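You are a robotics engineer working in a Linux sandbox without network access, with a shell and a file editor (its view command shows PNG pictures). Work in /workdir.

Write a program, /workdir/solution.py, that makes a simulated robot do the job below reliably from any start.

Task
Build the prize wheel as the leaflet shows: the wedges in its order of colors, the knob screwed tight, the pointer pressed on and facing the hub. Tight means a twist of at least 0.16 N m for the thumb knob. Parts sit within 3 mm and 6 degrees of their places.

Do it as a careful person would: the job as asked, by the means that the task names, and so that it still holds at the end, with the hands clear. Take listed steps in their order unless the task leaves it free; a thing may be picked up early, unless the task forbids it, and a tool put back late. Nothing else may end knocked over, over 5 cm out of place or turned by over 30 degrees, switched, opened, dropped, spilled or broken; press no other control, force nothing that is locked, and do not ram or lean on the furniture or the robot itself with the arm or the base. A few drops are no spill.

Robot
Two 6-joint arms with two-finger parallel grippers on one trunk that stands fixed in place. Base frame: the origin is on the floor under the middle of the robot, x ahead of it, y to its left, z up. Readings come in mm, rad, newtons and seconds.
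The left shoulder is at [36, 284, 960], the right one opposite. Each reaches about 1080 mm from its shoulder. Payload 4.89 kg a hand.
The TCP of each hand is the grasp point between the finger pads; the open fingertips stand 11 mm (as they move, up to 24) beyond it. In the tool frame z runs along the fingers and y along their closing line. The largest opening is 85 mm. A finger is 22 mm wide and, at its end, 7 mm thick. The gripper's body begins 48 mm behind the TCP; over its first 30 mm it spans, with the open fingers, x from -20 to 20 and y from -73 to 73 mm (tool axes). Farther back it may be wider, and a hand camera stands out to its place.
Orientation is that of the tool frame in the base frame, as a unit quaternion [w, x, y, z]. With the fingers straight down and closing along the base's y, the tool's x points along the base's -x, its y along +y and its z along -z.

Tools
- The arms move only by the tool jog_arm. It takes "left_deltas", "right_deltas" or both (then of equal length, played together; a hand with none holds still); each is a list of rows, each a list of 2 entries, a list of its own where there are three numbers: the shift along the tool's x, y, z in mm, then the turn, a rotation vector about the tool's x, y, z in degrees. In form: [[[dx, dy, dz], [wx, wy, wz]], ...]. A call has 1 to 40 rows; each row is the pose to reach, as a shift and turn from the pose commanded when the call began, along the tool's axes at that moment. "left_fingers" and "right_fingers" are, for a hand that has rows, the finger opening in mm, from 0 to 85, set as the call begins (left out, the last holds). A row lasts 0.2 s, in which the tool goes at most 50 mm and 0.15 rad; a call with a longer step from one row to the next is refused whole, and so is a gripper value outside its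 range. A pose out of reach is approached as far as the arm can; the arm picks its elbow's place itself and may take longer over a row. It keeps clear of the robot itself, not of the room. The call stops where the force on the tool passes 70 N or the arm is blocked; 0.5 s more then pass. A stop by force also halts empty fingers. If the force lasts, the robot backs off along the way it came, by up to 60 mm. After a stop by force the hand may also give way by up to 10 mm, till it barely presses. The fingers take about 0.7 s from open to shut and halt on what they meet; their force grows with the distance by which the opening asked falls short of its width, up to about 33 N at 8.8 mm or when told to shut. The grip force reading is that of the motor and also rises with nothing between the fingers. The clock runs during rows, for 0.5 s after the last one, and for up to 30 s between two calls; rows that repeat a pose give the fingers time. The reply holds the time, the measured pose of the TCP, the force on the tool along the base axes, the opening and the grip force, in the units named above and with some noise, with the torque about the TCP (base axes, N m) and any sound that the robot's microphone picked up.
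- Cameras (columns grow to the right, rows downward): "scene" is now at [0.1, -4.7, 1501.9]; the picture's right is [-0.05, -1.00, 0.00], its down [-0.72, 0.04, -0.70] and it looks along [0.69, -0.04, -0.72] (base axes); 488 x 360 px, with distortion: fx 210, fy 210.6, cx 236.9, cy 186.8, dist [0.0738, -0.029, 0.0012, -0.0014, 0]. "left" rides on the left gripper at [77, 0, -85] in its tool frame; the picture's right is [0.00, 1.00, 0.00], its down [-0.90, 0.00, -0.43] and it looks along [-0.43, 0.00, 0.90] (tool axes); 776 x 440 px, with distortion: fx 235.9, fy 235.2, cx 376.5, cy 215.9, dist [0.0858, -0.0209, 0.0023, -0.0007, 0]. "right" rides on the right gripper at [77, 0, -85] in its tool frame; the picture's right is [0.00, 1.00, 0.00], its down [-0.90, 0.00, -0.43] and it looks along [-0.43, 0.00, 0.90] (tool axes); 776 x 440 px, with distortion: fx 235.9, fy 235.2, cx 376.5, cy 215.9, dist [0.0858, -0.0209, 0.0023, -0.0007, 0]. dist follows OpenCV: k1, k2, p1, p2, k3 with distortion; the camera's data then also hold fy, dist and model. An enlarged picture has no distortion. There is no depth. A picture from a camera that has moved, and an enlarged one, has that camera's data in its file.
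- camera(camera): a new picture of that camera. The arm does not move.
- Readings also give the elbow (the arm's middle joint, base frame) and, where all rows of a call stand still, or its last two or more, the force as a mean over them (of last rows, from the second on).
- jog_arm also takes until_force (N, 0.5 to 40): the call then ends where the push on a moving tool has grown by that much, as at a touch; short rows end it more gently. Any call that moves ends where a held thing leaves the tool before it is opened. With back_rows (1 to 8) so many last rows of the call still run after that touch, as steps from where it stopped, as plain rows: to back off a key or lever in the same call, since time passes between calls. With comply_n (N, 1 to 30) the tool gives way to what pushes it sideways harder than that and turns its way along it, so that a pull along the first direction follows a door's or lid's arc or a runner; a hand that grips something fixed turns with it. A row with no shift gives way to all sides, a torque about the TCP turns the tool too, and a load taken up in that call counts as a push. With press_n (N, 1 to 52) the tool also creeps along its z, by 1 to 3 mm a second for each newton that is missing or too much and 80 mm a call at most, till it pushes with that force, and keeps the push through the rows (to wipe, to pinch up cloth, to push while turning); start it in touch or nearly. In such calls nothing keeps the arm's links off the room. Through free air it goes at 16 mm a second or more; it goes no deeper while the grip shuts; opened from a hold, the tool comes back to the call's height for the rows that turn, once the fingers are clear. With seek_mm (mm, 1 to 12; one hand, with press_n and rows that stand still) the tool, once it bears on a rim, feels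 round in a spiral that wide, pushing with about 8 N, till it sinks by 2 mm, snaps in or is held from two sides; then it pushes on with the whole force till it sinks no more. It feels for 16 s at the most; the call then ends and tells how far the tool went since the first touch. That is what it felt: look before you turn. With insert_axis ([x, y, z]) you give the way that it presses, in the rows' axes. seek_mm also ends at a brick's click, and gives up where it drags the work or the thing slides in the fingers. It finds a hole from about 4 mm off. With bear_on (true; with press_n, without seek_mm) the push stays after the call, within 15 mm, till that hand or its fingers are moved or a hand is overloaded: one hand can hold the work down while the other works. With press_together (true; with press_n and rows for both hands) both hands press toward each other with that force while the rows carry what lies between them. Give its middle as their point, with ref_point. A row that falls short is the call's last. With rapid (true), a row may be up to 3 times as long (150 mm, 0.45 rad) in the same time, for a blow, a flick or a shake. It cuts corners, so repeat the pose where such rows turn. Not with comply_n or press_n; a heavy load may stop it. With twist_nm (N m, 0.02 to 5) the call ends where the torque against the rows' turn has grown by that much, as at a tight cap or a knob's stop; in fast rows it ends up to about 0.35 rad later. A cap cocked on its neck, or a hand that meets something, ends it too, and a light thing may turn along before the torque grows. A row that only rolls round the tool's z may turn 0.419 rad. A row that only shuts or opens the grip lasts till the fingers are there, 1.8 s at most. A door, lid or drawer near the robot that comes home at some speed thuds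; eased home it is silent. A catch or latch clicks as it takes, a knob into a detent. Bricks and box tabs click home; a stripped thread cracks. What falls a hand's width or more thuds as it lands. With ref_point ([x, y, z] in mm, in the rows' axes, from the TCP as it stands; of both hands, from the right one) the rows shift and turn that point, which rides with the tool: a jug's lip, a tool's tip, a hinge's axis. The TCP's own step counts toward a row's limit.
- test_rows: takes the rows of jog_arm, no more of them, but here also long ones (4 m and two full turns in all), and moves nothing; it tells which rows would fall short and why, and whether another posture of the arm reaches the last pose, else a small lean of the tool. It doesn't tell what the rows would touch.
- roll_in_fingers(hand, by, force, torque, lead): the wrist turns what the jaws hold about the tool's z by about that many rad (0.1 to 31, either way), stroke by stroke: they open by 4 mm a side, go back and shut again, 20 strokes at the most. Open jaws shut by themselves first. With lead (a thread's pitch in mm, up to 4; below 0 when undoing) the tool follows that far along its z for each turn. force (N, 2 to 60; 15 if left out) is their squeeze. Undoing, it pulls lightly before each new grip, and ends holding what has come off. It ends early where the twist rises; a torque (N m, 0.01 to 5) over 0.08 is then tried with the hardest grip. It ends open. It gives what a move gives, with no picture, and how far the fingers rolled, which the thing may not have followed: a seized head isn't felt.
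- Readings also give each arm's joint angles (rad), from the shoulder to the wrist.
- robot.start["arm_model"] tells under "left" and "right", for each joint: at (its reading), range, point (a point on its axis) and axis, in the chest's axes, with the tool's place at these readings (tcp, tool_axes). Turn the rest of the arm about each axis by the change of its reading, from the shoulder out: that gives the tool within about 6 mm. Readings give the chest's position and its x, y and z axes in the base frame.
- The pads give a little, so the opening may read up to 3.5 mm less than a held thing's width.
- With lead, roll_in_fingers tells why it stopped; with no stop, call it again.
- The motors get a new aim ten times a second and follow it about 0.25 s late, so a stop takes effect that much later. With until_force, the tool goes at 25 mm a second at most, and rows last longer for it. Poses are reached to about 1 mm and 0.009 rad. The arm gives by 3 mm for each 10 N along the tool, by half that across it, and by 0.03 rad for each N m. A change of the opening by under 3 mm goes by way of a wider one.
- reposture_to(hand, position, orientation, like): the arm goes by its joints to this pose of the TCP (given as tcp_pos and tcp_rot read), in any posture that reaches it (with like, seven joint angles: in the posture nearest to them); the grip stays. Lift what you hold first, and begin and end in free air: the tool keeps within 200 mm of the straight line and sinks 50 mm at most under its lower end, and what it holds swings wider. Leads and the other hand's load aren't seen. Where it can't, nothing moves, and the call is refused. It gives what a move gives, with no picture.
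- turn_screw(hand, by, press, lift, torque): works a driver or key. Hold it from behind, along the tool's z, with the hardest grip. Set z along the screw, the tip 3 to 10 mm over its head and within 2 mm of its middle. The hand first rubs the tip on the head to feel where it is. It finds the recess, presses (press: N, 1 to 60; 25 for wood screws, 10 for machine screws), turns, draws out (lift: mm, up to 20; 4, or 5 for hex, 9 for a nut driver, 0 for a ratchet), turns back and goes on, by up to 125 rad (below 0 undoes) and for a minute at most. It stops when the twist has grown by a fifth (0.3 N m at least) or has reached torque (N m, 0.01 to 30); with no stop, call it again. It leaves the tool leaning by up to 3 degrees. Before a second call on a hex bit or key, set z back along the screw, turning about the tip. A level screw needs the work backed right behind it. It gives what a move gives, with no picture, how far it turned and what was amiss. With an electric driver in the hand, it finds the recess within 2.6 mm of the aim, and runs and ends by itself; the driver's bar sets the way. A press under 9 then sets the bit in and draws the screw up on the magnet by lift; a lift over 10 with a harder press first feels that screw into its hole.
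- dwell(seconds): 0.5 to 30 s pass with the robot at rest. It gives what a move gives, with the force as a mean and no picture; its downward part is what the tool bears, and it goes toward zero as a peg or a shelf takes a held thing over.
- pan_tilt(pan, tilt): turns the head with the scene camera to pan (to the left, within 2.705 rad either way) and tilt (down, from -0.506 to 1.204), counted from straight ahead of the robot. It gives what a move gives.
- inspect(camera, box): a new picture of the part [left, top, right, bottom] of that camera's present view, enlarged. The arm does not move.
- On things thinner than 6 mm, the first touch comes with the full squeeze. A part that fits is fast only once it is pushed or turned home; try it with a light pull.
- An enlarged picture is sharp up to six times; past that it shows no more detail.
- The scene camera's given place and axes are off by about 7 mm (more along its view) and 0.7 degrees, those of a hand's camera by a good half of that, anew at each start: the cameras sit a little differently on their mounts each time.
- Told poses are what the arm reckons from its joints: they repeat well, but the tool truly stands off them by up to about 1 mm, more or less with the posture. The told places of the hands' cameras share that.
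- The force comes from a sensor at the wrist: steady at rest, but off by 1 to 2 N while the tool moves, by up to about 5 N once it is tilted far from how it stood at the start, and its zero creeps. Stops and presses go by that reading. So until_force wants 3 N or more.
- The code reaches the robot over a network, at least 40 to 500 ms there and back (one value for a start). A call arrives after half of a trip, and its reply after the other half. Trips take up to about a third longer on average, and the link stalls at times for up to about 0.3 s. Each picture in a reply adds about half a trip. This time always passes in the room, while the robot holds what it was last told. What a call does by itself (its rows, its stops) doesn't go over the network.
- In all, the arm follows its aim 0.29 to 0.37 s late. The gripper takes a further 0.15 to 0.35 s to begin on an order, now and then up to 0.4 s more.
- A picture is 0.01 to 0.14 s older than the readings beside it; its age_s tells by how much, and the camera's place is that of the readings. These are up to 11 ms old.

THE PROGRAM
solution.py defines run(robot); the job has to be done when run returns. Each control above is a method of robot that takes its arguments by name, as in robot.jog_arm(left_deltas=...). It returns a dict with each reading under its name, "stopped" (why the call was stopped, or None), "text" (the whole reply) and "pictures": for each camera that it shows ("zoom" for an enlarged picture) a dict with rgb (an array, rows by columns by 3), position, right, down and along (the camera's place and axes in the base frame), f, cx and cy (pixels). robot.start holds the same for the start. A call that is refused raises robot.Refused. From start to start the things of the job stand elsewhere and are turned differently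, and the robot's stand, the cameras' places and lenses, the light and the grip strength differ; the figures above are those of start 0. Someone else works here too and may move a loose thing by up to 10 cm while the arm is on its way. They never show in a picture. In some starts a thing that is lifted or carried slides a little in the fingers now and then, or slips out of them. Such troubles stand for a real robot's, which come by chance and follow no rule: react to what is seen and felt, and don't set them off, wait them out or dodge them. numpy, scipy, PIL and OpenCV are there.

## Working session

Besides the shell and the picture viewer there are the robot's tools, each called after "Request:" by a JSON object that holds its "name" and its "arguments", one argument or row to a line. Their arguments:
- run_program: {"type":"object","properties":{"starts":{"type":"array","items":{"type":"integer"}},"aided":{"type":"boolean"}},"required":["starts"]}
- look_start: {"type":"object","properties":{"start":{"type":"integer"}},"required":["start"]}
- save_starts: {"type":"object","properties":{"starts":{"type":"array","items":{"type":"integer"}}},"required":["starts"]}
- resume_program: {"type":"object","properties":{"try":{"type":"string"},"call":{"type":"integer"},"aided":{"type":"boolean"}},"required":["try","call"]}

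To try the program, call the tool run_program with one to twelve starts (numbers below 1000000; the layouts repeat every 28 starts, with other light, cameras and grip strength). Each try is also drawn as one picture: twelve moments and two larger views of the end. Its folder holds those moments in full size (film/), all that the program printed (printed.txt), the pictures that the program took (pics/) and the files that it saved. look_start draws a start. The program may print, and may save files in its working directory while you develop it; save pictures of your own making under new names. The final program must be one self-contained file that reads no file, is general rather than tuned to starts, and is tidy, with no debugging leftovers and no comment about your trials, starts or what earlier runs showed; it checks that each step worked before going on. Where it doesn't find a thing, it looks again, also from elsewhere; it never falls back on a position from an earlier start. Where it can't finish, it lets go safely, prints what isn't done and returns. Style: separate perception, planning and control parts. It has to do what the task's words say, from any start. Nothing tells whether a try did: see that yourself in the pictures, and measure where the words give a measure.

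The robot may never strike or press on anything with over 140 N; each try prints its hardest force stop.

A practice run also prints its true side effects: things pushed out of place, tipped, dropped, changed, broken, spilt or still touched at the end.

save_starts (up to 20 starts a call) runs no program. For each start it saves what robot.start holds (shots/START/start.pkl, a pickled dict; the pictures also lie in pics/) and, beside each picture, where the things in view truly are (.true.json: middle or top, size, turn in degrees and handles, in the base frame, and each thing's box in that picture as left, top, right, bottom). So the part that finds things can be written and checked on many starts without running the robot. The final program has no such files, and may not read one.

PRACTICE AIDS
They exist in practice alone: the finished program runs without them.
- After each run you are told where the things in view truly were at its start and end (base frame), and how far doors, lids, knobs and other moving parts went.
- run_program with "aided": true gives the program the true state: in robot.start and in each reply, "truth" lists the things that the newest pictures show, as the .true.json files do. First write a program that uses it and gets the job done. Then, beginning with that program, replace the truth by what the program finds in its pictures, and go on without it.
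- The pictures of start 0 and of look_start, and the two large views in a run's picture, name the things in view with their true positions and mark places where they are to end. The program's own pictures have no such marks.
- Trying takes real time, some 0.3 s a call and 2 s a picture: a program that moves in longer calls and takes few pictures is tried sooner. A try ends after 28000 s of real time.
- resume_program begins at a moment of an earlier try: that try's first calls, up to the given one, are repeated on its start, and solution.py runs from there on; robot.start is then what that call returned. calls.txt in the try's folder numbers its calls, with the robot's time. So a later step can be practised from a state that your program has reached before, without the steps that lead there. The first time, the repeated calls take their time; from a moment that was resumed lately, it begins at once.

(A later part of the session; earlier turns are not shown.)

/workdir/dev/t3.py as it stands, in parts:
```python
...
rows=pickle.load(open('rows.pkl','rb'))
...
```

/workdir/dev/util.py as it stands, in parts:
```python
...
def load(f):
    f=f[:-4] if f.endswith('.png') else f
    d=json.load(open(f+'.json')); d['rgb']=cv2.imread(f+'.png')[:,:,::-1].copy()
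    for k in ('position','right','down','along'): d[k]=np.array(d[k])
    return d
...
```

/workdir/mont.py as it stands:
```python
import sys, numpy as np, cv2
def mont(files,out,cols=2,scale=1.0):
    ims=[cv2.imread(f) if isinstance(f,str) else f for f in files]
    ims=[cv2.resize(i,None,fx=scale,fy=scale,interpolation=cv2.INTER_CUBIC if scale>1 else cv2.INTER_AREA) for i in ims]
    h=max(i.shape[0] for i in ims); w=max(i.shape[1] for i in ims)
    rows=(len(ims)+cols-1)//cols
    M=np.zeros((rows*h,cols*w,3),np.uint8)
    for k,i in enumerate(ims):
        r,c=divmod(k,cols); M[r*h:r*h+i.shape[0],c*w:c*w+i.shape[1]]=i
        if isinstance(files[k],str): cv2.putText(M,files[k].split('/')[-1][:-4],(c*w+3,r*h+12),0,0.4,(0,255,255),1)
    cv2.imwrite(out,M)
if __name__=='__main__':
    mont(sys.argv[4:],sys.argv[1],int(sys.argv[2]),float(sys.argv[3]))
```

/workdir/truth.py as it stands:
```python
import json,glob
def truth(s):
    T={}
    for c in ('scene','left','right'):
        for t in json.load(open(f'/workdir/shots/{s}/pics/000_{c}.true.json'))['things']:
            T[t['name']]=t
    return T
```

```bash
cd /workdir && python3 mont.py /tmp/m.png 4 1 $(ls runs/008_start{14,18,20,3}/pics/*zoom.png) && cat dev/t4.py && cat shots/0/pics/000_scene.true.json | head -80
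```

```text
from t1 import *
P='/workdir/runs/006_start0/pics/'; T=truth(0); ML=motion([-0.35,1.45-.3,-8.44-.6,-0.37,-0.2,-0.09])
st=pickle.load(open('/workdir/shots/0/start.pkl','rb')); q=st['left_tcp_rot']
B=inv(pose(st['left_tcp_pos'],Rotation.from_quat([*q[1:],q[0]]).as_matrix()))@told_pose(st['pictures']['left'])
def fingertip(gap): return 24.3-57.15*(1-np.sqrt(1-((gap/2-5.4)/57.15)**2))
def hand_solids(gap):
    tip=fingertip(gap); s=solid(rectangle(42,150),-80,tip-38)
    for side in (1,-1): s+=solid(rectangle(25,16)+[0,side*(gap/2+7)],-40,tip+1)
    return s
ims=[]
for f,g in (('095_left',85),('101_left',12.2)):
    p=load(P+f); v=View(p,ML,hand_solids(g).moved(told_pose(p)@inv(B)).solids); img=None
    for n,t in T.items():
        kind=K[n.split()[1]][0]
        if v.shows(apply(tplace(t),kind.corners)).mean()>.4:
            pl,s=fit([v],kind.shape,tplace(t),[30,30,30,0,0,30]); img=overlay(globals(),v,kind.shape,pl,img,s=1)
            if g==85: print(n,step_of(inv(tplace(t))@pl),round(s,2))
    gr=np.stack(np.meshgrid(np.linspace(-1.6,1.6,120),np.linspace(-.9,.9,70),[1]),-1).reshape(-1,3)*400; W=apply(v.pose,gr)
    for u in v.project(W)[~v.shows(W)]: cv2.circle(img,tuple(u.astype(int).tolist()),1,(0,0,255),-1)
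    ims.append(img)
mont(ims,'/workdir/pics/a.png',2,1.2)
# leaflet corners, hand-picked in two pictures
for f,px,sc in (('003_start0/pics/001_zoom',[(82,482),(638,558),(708,115),(108,54),(487,473)],1.7),('008_start14/pics/006_zoom',[(1436-1392,323),(1763-1392,322),(1770-1392,72),(1423-1392,74),(1674-1392,285)],.95)):
    v=View(load('/workdir/runs/'+f))
    def res(x):
        M=upright(x[0],x[1],740,x[2])@turn(y=x[3]); w,h=x[4:6]
        return (v.project(apply(M,[[0,w/2,0],[0,-w/2,0],[0,-w/2,h],[0,w/2,h],[0,x[6],x[7]]]))-np.array(px)/sc).ravel()
    r=least_squares(res,[1050,0,0,15,420,280,-100,45]); print(r.x,np.abs(r.fun).max())
{"time_s": 0.0, "things": [{"name": "wheel stand", "centre": [756.0, -58.0, 778.0], "size": [250.0, 210.0, 76.0], "yaw": -87.0, "tilt": 0, "foot_top_z": [740.0, 815.0], "box": [215, 166, 268, 201]}, {"name": "glide collar", "centre": [572.0, -61.0, 745.0], "size": [50.0, 50.0, 10.0], "yaw": 168.0, "tilt": 0, "foot_top_z": [740.0, 750.0], "box": [238, 207, 248, 217]}, {"name": "ribbed disc", "centre": [779.0, 229.0, 754.0], "size": [200.0, 200.0, 28.0], "yaw": -91.0, "tilt": 0, "foot_top_z": [740.0, 768.0], "box": [163, 168, 203, 197]}, {"name": "red wedge", "centre": [733.0, -395.0, 753.0], "size": [72.0, 69.0, 26.0], "yaw": 3.0, "tilt": 0, "foot_top_z": [740.0, 766.0], "box": [297, 178, 310, 190]}, {"name": "white wedge", "centre": [583.0, -232.0, 753.0], "size": [72.0, 69.0, 26.0], "yaw": -179.0, "tilt": 0, "foot_top_z": [740.0, 766.0], "box": [273, 202, 289, 216]}, {"name": "blue wedge", "centre": [854.0, -386.0, 753.0], "size": [72.0, 69.0, 26.0], "yaw": 100.0, "tilt": 0, "foot_top_z": [740.0, 766.0], "box": [290, 165, 305, 174]}, {"name": "yellow wedge", "centre": [612.0, -478.0, 753.0], "size": [72.0, 69.0, 26.0], "yaw": 8.0, "tilt": 0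, "foot_top_z": [740.0, 766.0], "box": [320, 194, 336, 209]}, {"name": "purple wedge", "centre": [722.0, -260.0, 753.0], "size": [72.0, 69.0, 26.0], "yaw": 19.0, "tilt": 0, "foot_top_z": [740.0, 766.0], "box": [271, 180, 285, 193]}, {"name": "green wedge", "centre": [844.0, -263.0, 753.0], "size": [72.0, 69.0, 26.0], "yaw": 153.0, "tilt": 0, "foot_top_z": [740.0, 766.0], "box": [268, 166, 280, 176]}, {"name": "black wedge", "centre": [630.0, -386.0, 753.0], "size": [72.0, 69.0, 26.0], "yaw": 1.0, "tilt": 0, "foot_top_z": [740.0, 766.0], "box": [301, 193, 315, 207]}, {"name": "orange wedge", "centre": [840.0, -559.0, 753.0], "size": [72.0, 69.0, 26.0], "yaw": 52.0, "tilt": 0, "foot_top_z": [740.0, 766.0], "box": [323, 164, 337, 174]}, {"name": "hub cover", "centre": [711.0, 428.0, 749.0], "size": [58.0, 58.0, 18.0], "yaw": 4.0, "tilt": 0, "foot_top_z": [740.0, 758.0], "box": [133, 187, 147, 198]}, {"name": "thumb knob", "centre": [644.0, 448.0, 753.0], "size": [32.0, 32.0, 26.0], "yaw": -105.0, "tilt": 0, "foot_top_z": [740.0, 766.0], "box": [126, 199, 135, 206]}, {"name": "arrow pointer", "centre": [583.0, 182.0, 766.0], "size": [58.0, 24.0, 52.0], "yaw": 7.0, "tilt": 0, "foot_top_z": [740.0, 792.0], "box": [184, 200, 192, 212]}]}
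```

View /tmp/m.png

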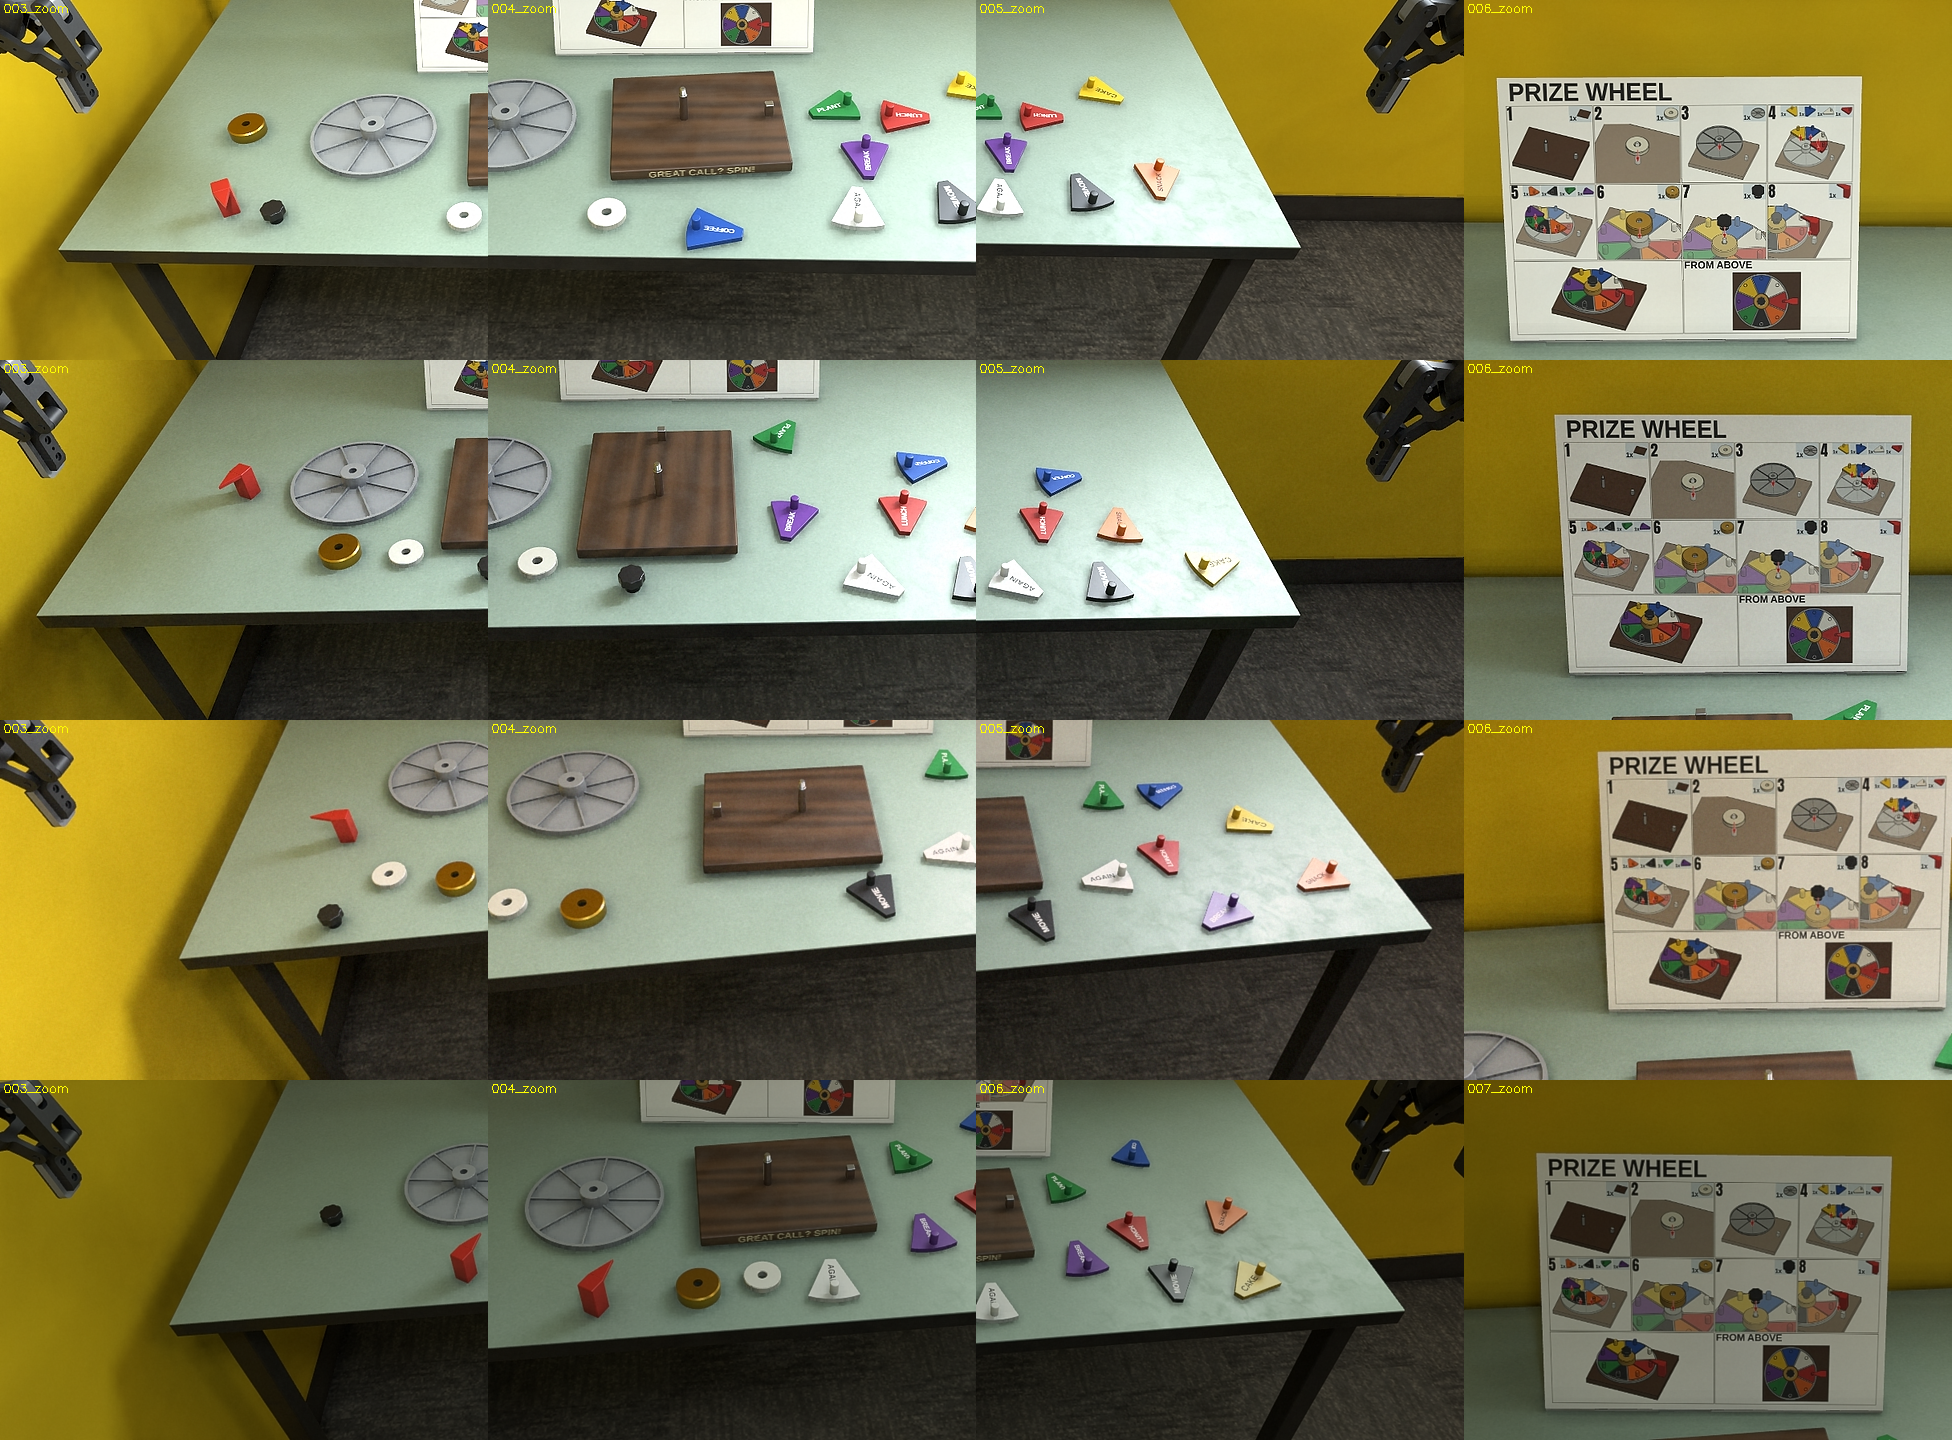

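```bash
cd /workdir && python3 mont.py /tmp/m2.png 2 1.6 runs/003_start0/pics/00{1,2,3,4}_zoom.png; cat dev/e2.py dev/e2b.py dev/e4.py; cat runs/008_start0/printed.txt | cut -c1-260 | head -90
```

```text
def tip(g): return 24.3-57.15*(1-np.sqrt(1-((g/2-5.4)/57.15)**2))
def run(robot):
    L,R=Arm(robot,'left'),Arm(robot,'right'); T=things(robot.start)
    def at(n,dx,dy): t=T[n]; return (np.array(t['centre'])+rz(t['yaw'])@[dx,dy,0])[:2]
    ax=at('wheel stand',-21.5,.5); post=at('wheel stand',102.7,.6)
    def go(A,xy,z,h=0,**k): A.move(tool([*xy,z],h),**k)
    def pick(A,xy,w,zt,h=0,lift=110):
        z=740+zt+tip(w)
        go(A,xy,z+lift,h,fingers=min(85,w+20)); go(A,xy,z+15,h); go(A,xy,z,h,until_force=6); A.show('down'); A.grip(0); A.show('shut'); go(A,xy,z+lift,h); A.show('up'); return z-740
    def put(A,xy,z,dz,w,h=0,above=60,lift=110,rel=True):
        go(A,xy,740+dz+lift,h); go(A,xy,z+dz+above,h); A.show('over'); go(A,xy,z+dz+above-2,h); A.show('over2')
        go(A,xy,z+dz-3,h,until_force=5,step=5); A.show('set want %.1f'%(z+dz))
        if A.get('tcp_pos')[2]>z+dz+3 and rel:
            A.jog([[[0,0,0],[0,0,0]]]*10,press_n=8,seek_mm=3); A.show('seek')
            go(A,A.get('tcp_pos')[:2],z+dz-3,h,until_force=5,step=5); A.show('set2')
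        if rel:
            A.grip(w+12); A.show('open'); go(A,xy,740+dz+lift,h)
    go(L,[640,80],800,fingers=0); go(L,[640,80],755,until_force=4,step=2); L.show('touch0'); go(L,[640,80],775,fingers=50); go(L,[640,80],750,until_force=4,step=2); L.show('touch50'); go(L,[640,80],870)
    dz=pick(L,at('glide collar',.32,-1.23),50,2); robot.camera(camera='left'); put(L,ax,760,dz,50)
    dz=pick(L,at('ribbed disc',-1.56,-.27),40,13); robot.camera(camera='left'); put(L,ax,770,dz,40); print(things(robot.camera(camera='left'))['ribbed disc'])
    go(L,[650,350],950)
    p=at('yellow wedge',23.8,0.1)
    dz=pick(R,p,11,10,8.2); robot.camera(camera='right')
    a=-46; put(R,at('wheel stand',-20,0)+(rz(a)@[83,0,0])[:2],776,dz,11,a,above=15); r=things(robot.camera(camera='right')); print(r['ribbed disc'],r['yellow wedge'])
    go(R,[650,-400],950)
    dz=pick(L,at('hub cover',.29,1.06),58,4); robot.camera(camera='left'); put(L,ax,785,dz,58,above=35); print(things(robot.camera(camera='left'))['hub cover'])
    dz=pick(L,at('thumb knob',-.67,-.73),32,11,7.5); robot.camera(camera='left'); put(L,ax,804,dz,32,7.5,above=20,rel=False)
    for k in range(4):
        L.r=robot.roll_in_fingers(hand='left',by=25,torque=0.22,lead=1.25); L.show('roll'); print(L.r['stopped'],things(robot.camera(camera='left'))['thumb knob'])
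        if L.r['stopped']: break
    go(L,ax,900,fingers=60)
    dz=pick(L,at('arrow pointer',17.6,1.5),24,30,7.4); robot.camera(camera='left'); put(L,post,760,dz,24,-87,above=28,rel=False)
    for f in (10,20,30):
        L.jog([[[0,0,0],[0,0,0]]]*8,press_n=f); L.show('press%d'%f)
    print(things(robot.camera(camera='left'))['arrow pointer'])
    L.jog([[[0,0,-1],[0,0,0]],[[0,0,-2],[0,0,0]]],until_force=4); L.show('pull')
    L.grip(45); go(L,post,900,-87); robot.camera(camera='left')
def tip(g): return 24.3-57.15*(1-np.sqrt(1-((g/2-5.4)/57.15)**2))
def assemble(robot):
    L,R=Arm(robot,'left'),Arm(robot,'right'); T=things(robot.start)
    def at(n,dx,dy): t=T[n]; return (np.array(t['centre'])+rz(t['yaw'])@[dx,dy,0])[:2]
    ax=at('wheel stand',-21.5,.5); post=at('wheel stand',102.7,.6)
    def go(A,xy,z,h=0,**k): A.move(tool([*xy,z],h),**k)
    def pick(A,xy,w,zt,h=0,lift=110):
        z=740+zt+tip(w)
        go(A,xy,z+lift,h,fingers=min(85,w+20)); go(A,xy,z+15,h); go(A,xy,z,h,until_force=6); A.grip(0); A.show('shut'); go(A,xy,z+lift,h); return z-740
    def put(A,xy,z,dz,w,h=0,above=60,lift=110,rel=True):
        go(A,xy,740+dz+lift,h); go(A,xy,z+dz+above,h); A.show('over');
        go(A,xy,z+dz-3,h,until_force=5,step=5); A.show('set want %.1f'%(z+dz))
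        if A.get('tcp_pos')[2]>z+dz+3 and rel:
            A.jog([[[0,0,0],[0,0,0]]]*10,press_n=8,seek_mm=3); A.show('seek')
            go(A,A.get('tcp_pos')[:2],z+dz-3,h,until_force=5,step=5); A.show('set2')
        if rel:
            A.grip(w+12); A.show('open'); go(A,xy,740+dz+lift,h)
    dz=pick(L,at('glide collar',.32,-1.23),50,2); put(L,ax,760,dz,50)
    dz=pick(L,at('ribbed disc',-1.56,-.27),40,13); put(L,ax,770,dz,40); print(things(robot.camera(camera='left'))['ribbed disc'])
    go(L,[650,350],950)
    p=at('yellow wedge',23.8,0.1)
    dz=pick(R,p,11,10,8.2); robot.camera(camera='right')
    a=-46; put(R,at('wheel stand',-20,0)+(rz(a)@[83,0,0])[:2],776,dz,11,a,above=15); r=things(robot.camera(camera='right')); print(r['ribbed disc'],r['yellow wedge'])
    go(R,[650,-400],950)
    dz=pick(L,at('hub cover',.29,1.06),58,4); put(L,ax,785,dz,58,above=35); print(things(robot.camera(camera='left'))['hub cover'])
    dz=pick(L,at('thumb knob',-.67,-.73),32,11,7.5); put(L,ax,804,dz,32,7.5,above=20,rel=False)
    for k in range(4):
        L.r=robot.roll_in_fingers(hand='left',by=25,torque=0.22,lead=1.25); L.show('roll'); print(L.r['stopped'],things(robot.camera(camera='left'))['thumb knob'])
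        if L.r['stopped']: break
    go(L,ax,900,fingers=60)
    dz=pick(L,at('arrow pointer',17.6,1.5),24,30,7.4); put(L,post,760,dz,24,-87,above=28,rel=False)
    for f in (10,20,30):
        L.jog([[[0,0,0],[0,0,0]]]*8,press_n=f); L.show('press%d'%f)
    print(things(robot.camera(camera='left'))['arrow pointer'])
    L.jog([[[0,0,-1],[0,0,0]],[[0,0,-2],[0,0,0]]],until_force=4); L.show('pull')
    L.grip(45); go(L,post,900,-87); robot.camera(camera='left')
def run(robot):
    L=Arm(robot,'left')
    def st(tag):
        T=things(robot.camera(camera='left')); print(tag,{n:(T[n]['centre'],T[n]['yaw'],T[n]['tilt']) for n in ('thumb knob','wheel stand','ribbed disc','yellow wedge') if n in T})
    xy=[755.3,-37.8]
    print(L.get('joint angles'))
    L.jog([[[0,0,0],[0,0,-20.*k]] for k in range(1,9)]); L.move(tool([*xy,839],7.5)); L.show(); st('a')
    for g in (29.5,):
        L.grip(g); L.show('grip')
    L.jog([[[0,0,0],[0,0,20.*k]] for k in range(1,9)],twist_nm=0.08); L.show('fast'); st('b')
    L.grip(40); L.show('open'); L.grip(0); L.show('firm'); st('c')
    for k in range(14):
        L.jog([[[0,0,0],[0,0,4]]]*3); print(k,L.get('wrist_torque'),L.get('finger_gap'),L.r.get('heard'))
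    st('d')
    L.grip(45); L.show('open'); st('e'); L.move(pose(L.T[:3,3]+[0,0,50],L.T[:3,:3]))
    def at(a,z): return tool([*(np.array(xy)+(rz(a)@[83,0,0])[:2]),z],a)
    L.move(at(-45,880),fingers=25); L.move(at(-45,811),until_force=5); L.grip(13.5); L.show('peg')
    T0=L.T; rows=[]
    for a in (2,6,12,20,28,36,42,45):
        D=inv(T0)@at(-45+a,811); rows.append([D[:3,3].tolist(),Rot.from_matrix(D[:3,:3]).as_rotvec(degrees=True).tolist()])
    L.jog(rows); L.show('spun'); st('f'); L.grip(25); L.move(at(0,880)); st('g')
shut t 7.7 [572.0, -59.8, 762.6] [0.0, 0.004, 1.0, 0.0] F [0.0, 0.3, -0.1] M [-0.05, 0.01, 0.01] gap 48.3 32.5 []
over t 12.2 [755.5, -36.7, 843.7] [0.0, -0.001, 1.0, 0.0] F [-0.2, 0.6, -0.2] M [-0.1, -0.03, 0.01] gap 48.3 32.4 []
set want 782.8 t 15.8 [755.4, -37.1, 782.6] [0.0, -0.001, 1.0, 0.0] F [-0.4, 0.2, 0.9] M [-0.03, -0.05, 0.02] gap 48.3 32.4 ['stopped in row 13 (left hand): the force on the tool changed by as muc']
open t 17.3 [755.4, -37.1, 782.6] [0.0, -0.001, 1.0, 0.0] F [-0.1, 0.2, 0.5] M [-0.04, 0.0, 0.01] gap 62.3 0.1 []
shut t 26.3 [778.4, 230.7, 775.6] [0.001, -0.001, 1.0, 0.001] F [-0.7, 0.4, 0.0] M [-0.23, -0.04, -0.04] gap 39.9 32.9 []
over t 31.2 [756.2, -36.9, 866.1] [-0.002, -0.001, 1.0, 0.002] F [0.0, 0.5, -2.2] M [-0.07, 0.0, 0.01] gap 39.9 32.7 []
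set want 805.4 t 33.5 [755.7, -35.7, 840.3] [-0.002, -0.001, 1.0, 0.002] F [-0.2, 0.1, -2.2] M [-0.03, -0.03, 0.03] gap 39.9 32.8 ['stopped in row 8 (left hand): the force on the tool changed by as much']
seek t 39.5 [755.5, -37.4, 805.5] [0.002, -0.001, 1.0, 0.001] F [-0.5, 0.4, -1.8] M [-0.06, -0.02, 0.01] gap 39.9 32.6 ['the left tool went since the first touch: [-0.2, -1.7, -34.5]', 'stopped in row 10 (left hand): it sank and bears again, or is held fro']
set2 t 40.8 [755.6, -37.4, 805.5] [0.002, -0.001, 1.0, 0.001] F [-0.3, 0.1, -2.0] M [-0.04, -0.05, 0.0] gap 39.9 32.8 ['stopped in row 1 (left hand): the force on the tool changed by as much']
open t 42.2 [755.6, -37.4, 805.7] [0.003, -0.001, 1.0, 0.001] F [-0.1, 0.4, 0.0] M [-0.08, -0.01, 0.01] gap 52.5 0.0 []
{'name': 'ribbed disc', 'centre': [756.0, -38.0, 784.0], 'size': [200.0, 200.0, 28.0], 'yaw': -91.0, 'tilt': 0, 'foot_top_z': [770.0, 798.0]}
shut t 53.9 [635.0, -474.5, 773.9] [0.0, -0.07, 0.998, 0.001] F [-0.6, -0.2, 0.4] M [0.02, -0.1, 0.0] gap 11.9 33.1 []
over t 60.2 [812.9, -97.7, 825.1] [-0.002, 0.391, 0.92, 0.001] F [-0.9, 0.5, 0.4] M [-0.06, -0.14, 0.01] gap 11.9 32.8 []
set want 810.3 t 61.9 [812.0, -97.6, 808.8] [0.001, 0.391, 0.92, 0.002] F [-0.1, 0.1, 3.8] M [0.04, -0.01, -0.04] gap 11.9 33.4 []
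open t 63.4 [811.8, -97.8, 807.8] [0.003, 0.391, 0.921, -0.001] F [0.2, 0.0, 2.0] M [0.04, 0.01, 0.0] gap 23.4 0.0 []
{'name': 'ribbed disc', 'centre': [755.0, -38.0, 784.0], 'size': [200.0, 200.0, 28.0], 'yaw': -91.0, 'tilt': 0, 'foot_top_z': [770.0, 798.0]} {'name': 'yellow wedge', 'centre': [796.0, -80.0, 789.0], 'size': [72.0, 69.0, 26.0], 'yaw': -46.0, 'tilt': 0, 'foot_t
shut t 74.4 [711.1, 429.1, 763.8] [0.002, -0.001, 1.0, -0.001] F [-0.1, 0.5, 0.0] M [-0.08, 0.0, 0.02] gap 57.7 32.6 []
over t 81.2 [755.5, -36.1, 843.2] [0.001, 0.003, 1.0, -0.002] F [-0.2, 0.3, -0.2] M [-0.04, -0.03, 0.01] gap 57.7 33.1 []
set want 808.2 t 83.3 [755.9, -36.5, 821.5] [0.001, 0.002, 1.0, -0.002] F [0.5, 0.6, 1.6] M [-0.08, 0.02, 0.01] gap 57.7 32.3 ['stopped in row 7 (left hand): the force on the tool changed by as much']
seek t 90.0 [755.3, -37.9, 808.1] [0.005, -0.001, 1.0, 0.002] F [-0.4, 1.0, 0.9] M [-0.11, -0.06, 0.01] gap 57.7 32.3 ['the left tool went since the first touch: [-0.6, -1.3, -13.2]', 'stopped in row 10 (left hand): it sank and bears again, or is held fro']
set2 t 91.2 [755.4, -38.0, 808.1] [0.003, -0.001, 1.0, 0.001] F [-0.4, 1.2, 0.7] M [-0.13, -0.05, 0.01] gap 57.7 32.8 ['stopped in row 1 (left hand): the force on the tool changed by as much']
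open t 93.6 [755.2, -39.1, 808.0] [0.003, -0.001, 1.0, 0.001] F [0.0, 0.6, -0.1] M [-0.1, -0.01, -0.01] gap 70.7 0.1 []
{'name': 'hub cover', 'centre': [755.0, -38.0, 794.0], 'size': [58.0, 58.0, 18.0], 'yaw': 4.0, 'tilt': 0, 'foot_top_z': [785.0, 803.0]}
shut t 103.4 [644.2, 449.0, 774.2] [0.003, -0.065, 0.998, 0.0] F [0.1, 0.4, 0.2] M [-0.07, 0.03, 0.01] gap 31.5 33.2 []
over t 109.4 [755.5, -36.7, 858.9] [-0.001, -0.066, 0.998, 0.001] F [0.3, 0.7, -0.4] M [-0.09, 0.05, 0.01] gap 31.5 32.7 []
set want 838.3 t 111.2 [755.8, -37.3, 845.8] [0.003, -0.061, 0.998, 0.001] F [-0.3, 0.2, 0.8] M [-0.02, -0.06, -0.01] gap 31.5 32.8 ['stopped in row 5 (left hand): the force on the tool changed by as much']
roll t 179.5 [755.0, -37.9, 842.2] [-0.003, 0.998, 0.065, -0.004] F [-0.5, 0.6, -0.4] M [-0.08, -0.06, 0.02] gap 46.9 0.0 ['fingers rolled: 18.85', 'strokes: 7']
None {'name': 'thumb knob', 'centre': [755.0, -38.0, 821.0], 'size': [32.0, 32.0, 26.0], 'yaw': -105.0, 'tilt': 0, 'foot_top_z': [808.0, 834.0]}
roll t 247.4 [754.6, -37.5, 839.6] [-0.006, 0.998, 0.068, -0.001] F [-0.4, 0.2, -0.3] M [-0.03, -0.04, 0.01] gap 47.2 0.0 ['fingers rolled: 15.708', 'strokes: 6']
None {'name': 'thumb knob', 'centre': [755.0, -38.0, 818.0], 'size': [32.0, 32.0, 26.0], 'yaw': 76.0, 'tilt': 0, 'foot_top_z': [805.0, 831.0]}
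roll t 274.6 [755.2, -37.9, 838.9] [-0.006, 0.824, 0.566, 0.004] F [-0.3, 0.5, -0.2] M [-0.06, -0.03, 0.0] gap 47.2 0.1 ['fingers rolled: 2.234', 'strokes: 3', 'stopped: the twist at the wrist rose to the torque asked for']
the twist at the wrist rose to the torque asked for {'name': 'thumb knob', 'centre': [755.0, -38.0, 818.0], 'size': [32.0, 32.0, 26.0], 'yaw': -102.0, 'tilt': 0, 'foot_top_z': [805.0, 831.0]}
shut t 286.3 [600.7, 185.4, 794.0] [-0.001, -0.065, 0.998, 0.0] F [0.1, 0.5, 0.4] M [-0.06, 0.04, 0.03] gap 24.1 32.7 []
over t 293.2 [763.2, -161.8, 842.0] [-0.005, 0.687, 0.727, 0.002] F [-0.1, 0.2, -0.1] M [-0.05, -0.01, 0.03] gap 24.1 32.6 []
set want 813.9 t 295.7 [762.0, -161.3, 813.9] [0.002, 0.688, 0.726, -0.001] F [1.1, -4.4, -2.3] M [-0.01, 0.01, 0.02] gap 24.1 32.9 ['heard: snap', 'stopped in row 7 (left hand): the force on the tool changed by as much']
press10 t 298.2 [762.0, -161.3, 813.9] [0.002, 0.688, 0.726, -0.001] F [-0.3, -3.8, 9.6] M [0.09, 0.14, -0.02] gap 24.1 32.3 []
press20 t 300.7 [762.0, -161.2, 813.8] [0.003, 0.688, 0.726, -0.001] F [-1.7, -2.5, 20.1] M [0.11, 0.29, 0.0] gap 24.1 32.6 []
press30 t 303.1 [762.0, -161.2, 813.8] [0.004, 0.688, 0.726, -0.001] F [-4.0, -1.0, 30.4] M [0.14, 0.22, 0.02] gap 24.1 33.3 []
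{'name': 'arrow pointer', 'centre': [761.0, -144.0, 786.0], 'size': [58.0, 24.0, 52.0], 'yaw': -87.0, 'tilt': 0, 'foot_top_z': [760.0, 812.0]}
pull t 304.7 [762.0, -161.2, 813.8] [0.004, 0.688, 0.726, -0.001] F [-3.7, -0.9, 27.0] M [0.09, 0.21, 0.02] gap 24.1 32.7 []
wall 7740.032227516174 8392.784006357193
```

View /tmp/m2.png

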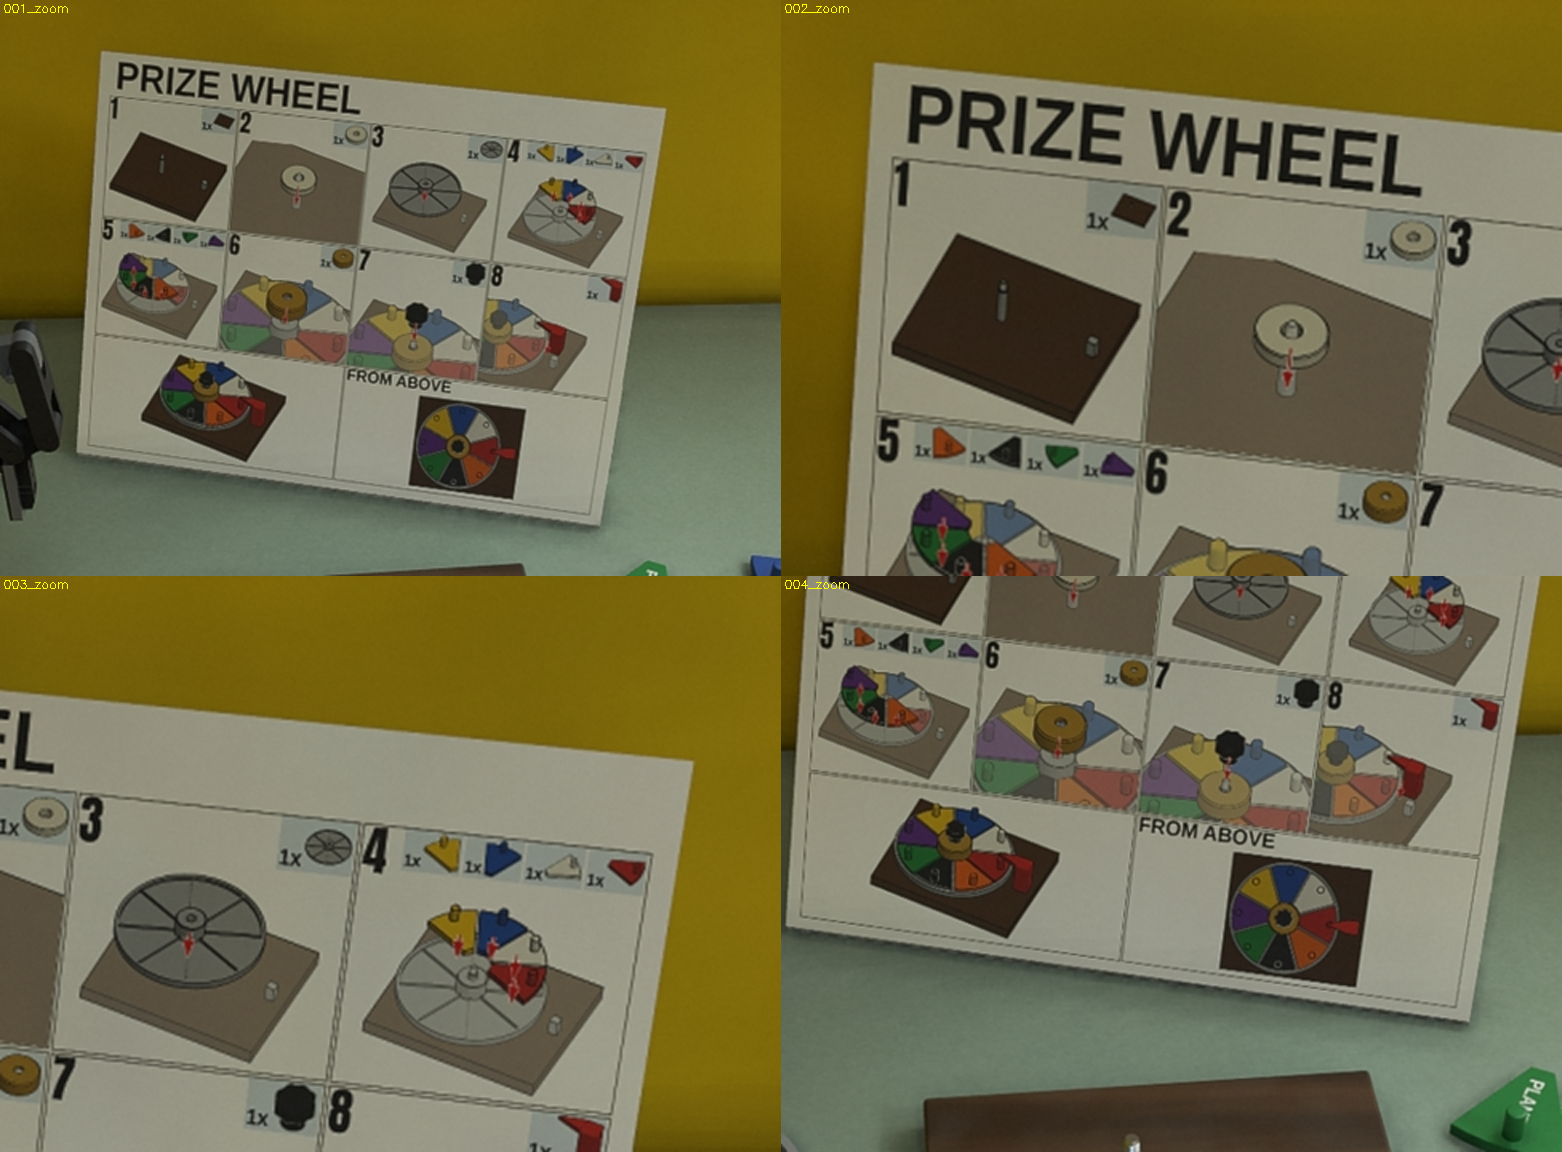

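```bash
cd /workdir && python3 - <<'E'
import json,pickle,numpy as np
for f in ('runs/008_start14/pics/000_scene','runs/008_start14/pics/003_zoom','runs/008_start14/pics/006_zoom'): print(open(f+'.json').read()[:420])
st=pickle.load(open('shots/0/start.pkl','rb')); print(st['arm_model']['left'])
from truth import truth
print([ (s,int(max(t['centre'][1] for t in truth(s).values())),int(min(t['centre'][1] for t in truth(s).values())),int(min(t['centre'][0] for t in truth(s).values()))) for s in range(28)])
r=pickle.load(open('dev/rows.pkl','rb')); print(len(r),r[0])
E
cat dev/t3.py; cat runs/008_start14/calls.txt | cut -c1-200; python3 -c "import scipy,numpy,cv2,sys;print(scipy.__version__,numpy.__version__,cv2.__version__,sys.version)"
```

```text
{"position": [2.4, 1.6, 1505.5], "right": [0.0179, -0.9998, 0.0], "down": [-0.6891, -0.0124, -0.7246], "along": [0.7245, 0.013, -0.6892], "f": 241.0, "cx": 236.9, "cy": 186.8, "fy": 241.7, "dist": [0.0738, -0.029, 0.0012, -0.0014, 0], "model": "radial", "age_s": 0.111}
{"position": [2.3, 1.6, 1505.5], "right": [0.0178, -0.9998, 0.0], "down": [-0.689, -0.0123, -0.7246], "along": [0.7245, 0.0129, -0.6892], "f": 725.6, "cx": 568.3, "cy": 165.9, "age_s": 0.128}
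{"position": [2.4, 1.6, 1505.5], "right": [0.0179, -0.9998, 0.0], "down": [-0.6891, -0.0123, -0.7246], "along": [0.7245, 0.013, -0.6892], "f": 1074.4, "cx": 269.6, "cy": 480.2, "age_s": 0.123}
{'at': [0.17488, 0.33283, 0.0, 1.5228, 1.85563, 1.57062, 0.17593], 'range': [[-2.96706, 2.96706], [-1.65806, 1.95477], [0.0, 0.0], [0.03491, 2.86234], [-1.15192, 4.76475], [-2.96706, 2.96706], [-3.05433, 3.05433]], 'point': [[60.0, 420.0, 0.0], [36.0, 284.1, 0.0], [36.0, 284.1, 0.0], [195.5, 388.9, 401.7], [566.0, 323.5, 291.5], [543.9, 198.4, 291.5], [642.4, 181.0, 191.5]], 'axis': [[0.0, 0.0, -1.0], [0.174, 0.9847, 0.0], [0.0, 0.0, 0.0], [0.174, 0.9847, 0.0], [-0.174, -0.9847, 0.0], [0.9847, -0.174, -0.0001], [0.0001, 0.0002, 1.0]], 'slides': [False, False, False, False, False, False, False], 'tcp': [642.3, 181.0, 49.5], 'tool_axes': [[-1.0, -0.0011, 0.0001], [-0.0011, 1.0, -0.0002], [-0.0001, -0.0002, -1.0]]}
[(0, 448, -559, 572), (1, 520, -436, 553), (2, 405, -619, 673), (3, 386, -540, 695), (4, 527, -425, 630), (5, 416, -521, 573), (6, 563, -347, 688), (7, 387, -531, 685), (8, 486, -465, 664), (9, 550, -484, 712), (10, 537, -466, 672), (11, 532, -454, 738), (12, 277, -582, 612), (13, 391, -519, 605), (14, 539, -411, 671), (15, 615, -409, 632), (16, 539, -468, 689), (17, 268, -554, 688), (18, 517, -492, 691), (19, 611, -325, 562), (20, 400, -614, 668), (21, 453, -568, 627), (22, 526, -388, 622), (23, 636, -389, 696), (24, 537, -376, 690), (25, 464, -510, 630), (26, 499, -484, 705), (27, 564, -413, 748)]
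1948 {'s': 14, 'f': '/workdir/runs/008_start14/pics/003_zoom.png', 'k': 'stand', 'n': 'arrow pointer', 'ok': False, 'd': np.float64(77.45617596249073), 'sup': np.float64(0.35342789598108754), 'cl': 0.5154148936271667, 'col': [], 'ring': array([154.95117 , 153.44092 ,  25.613281], dtype=float32), 'place': array([[-1.44898504e-02,  9.99854647e-01, -8.98493470e-03,
         7.09476888e+02],
       [-9.99892951e-01, -1.44709720e-02,  2.16258339e-03,
         5.82435786e+02],
       [ 2.03224831e-03,  9.01530838e-03,  9.99957296e-01,
         7.44604171e+02],
       [ 0.00000000e+00,  0.00000000e+00,  0.00000000e+00,
         1.00000000e+00]]), 'vis': np.float64(1.0)}
from t1 import *
rows=pickle.load(open('rows.pkl','rb'))
for k in K:
  for zoom in (1,0):
    R=[r for r in rows if r['k']==k and ('zoom' in r['f'])==zoom]
    t=np.array([(r['sup'],r['cl'],r['sup']*r['cl']) for r in R if r['ok'] and r['vis']==1]); f=sorted([(round(r['sup']*r['cl'],2),round(r['sup'],2),r['n'].split()[1] if r['d']<60 else '-') for r in R if not r['ok']])[::-1][:4]
    print(k,zoom,len(t),'p10',np.percentile(t,10,0),'med',np.median(t,0),'false',' '.join('%.2f/%.2f:%s'%x for x in f))
for n in sorted({r['n'] for r in rows if r['col'] and r['ok']}):
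    R=[r for r in rows if r['n']==n and r['ok'] and r['sup']>.7 and r['vis']==1]
    for j in range(len(R[0]['col'])):
        c=np.array([r['col'][j]/r['ring']*TABLE_COLOUR for r in R]); print(n,j,len(c),np.percentile(c,[3,50,97],0).round().astype(int).tolist())
1 2.1 s jog_arm
2 4.3 s jog_arm
3 4.4 s inspect
4 4.5 s inspect
5 4.6 s inspect
6 4.7 s inspect
1.16.1 2.3.5 4.12.0 3.13.15 (main, Aug  5 2026, 12:25:43) [GCC 15.3.0]
```

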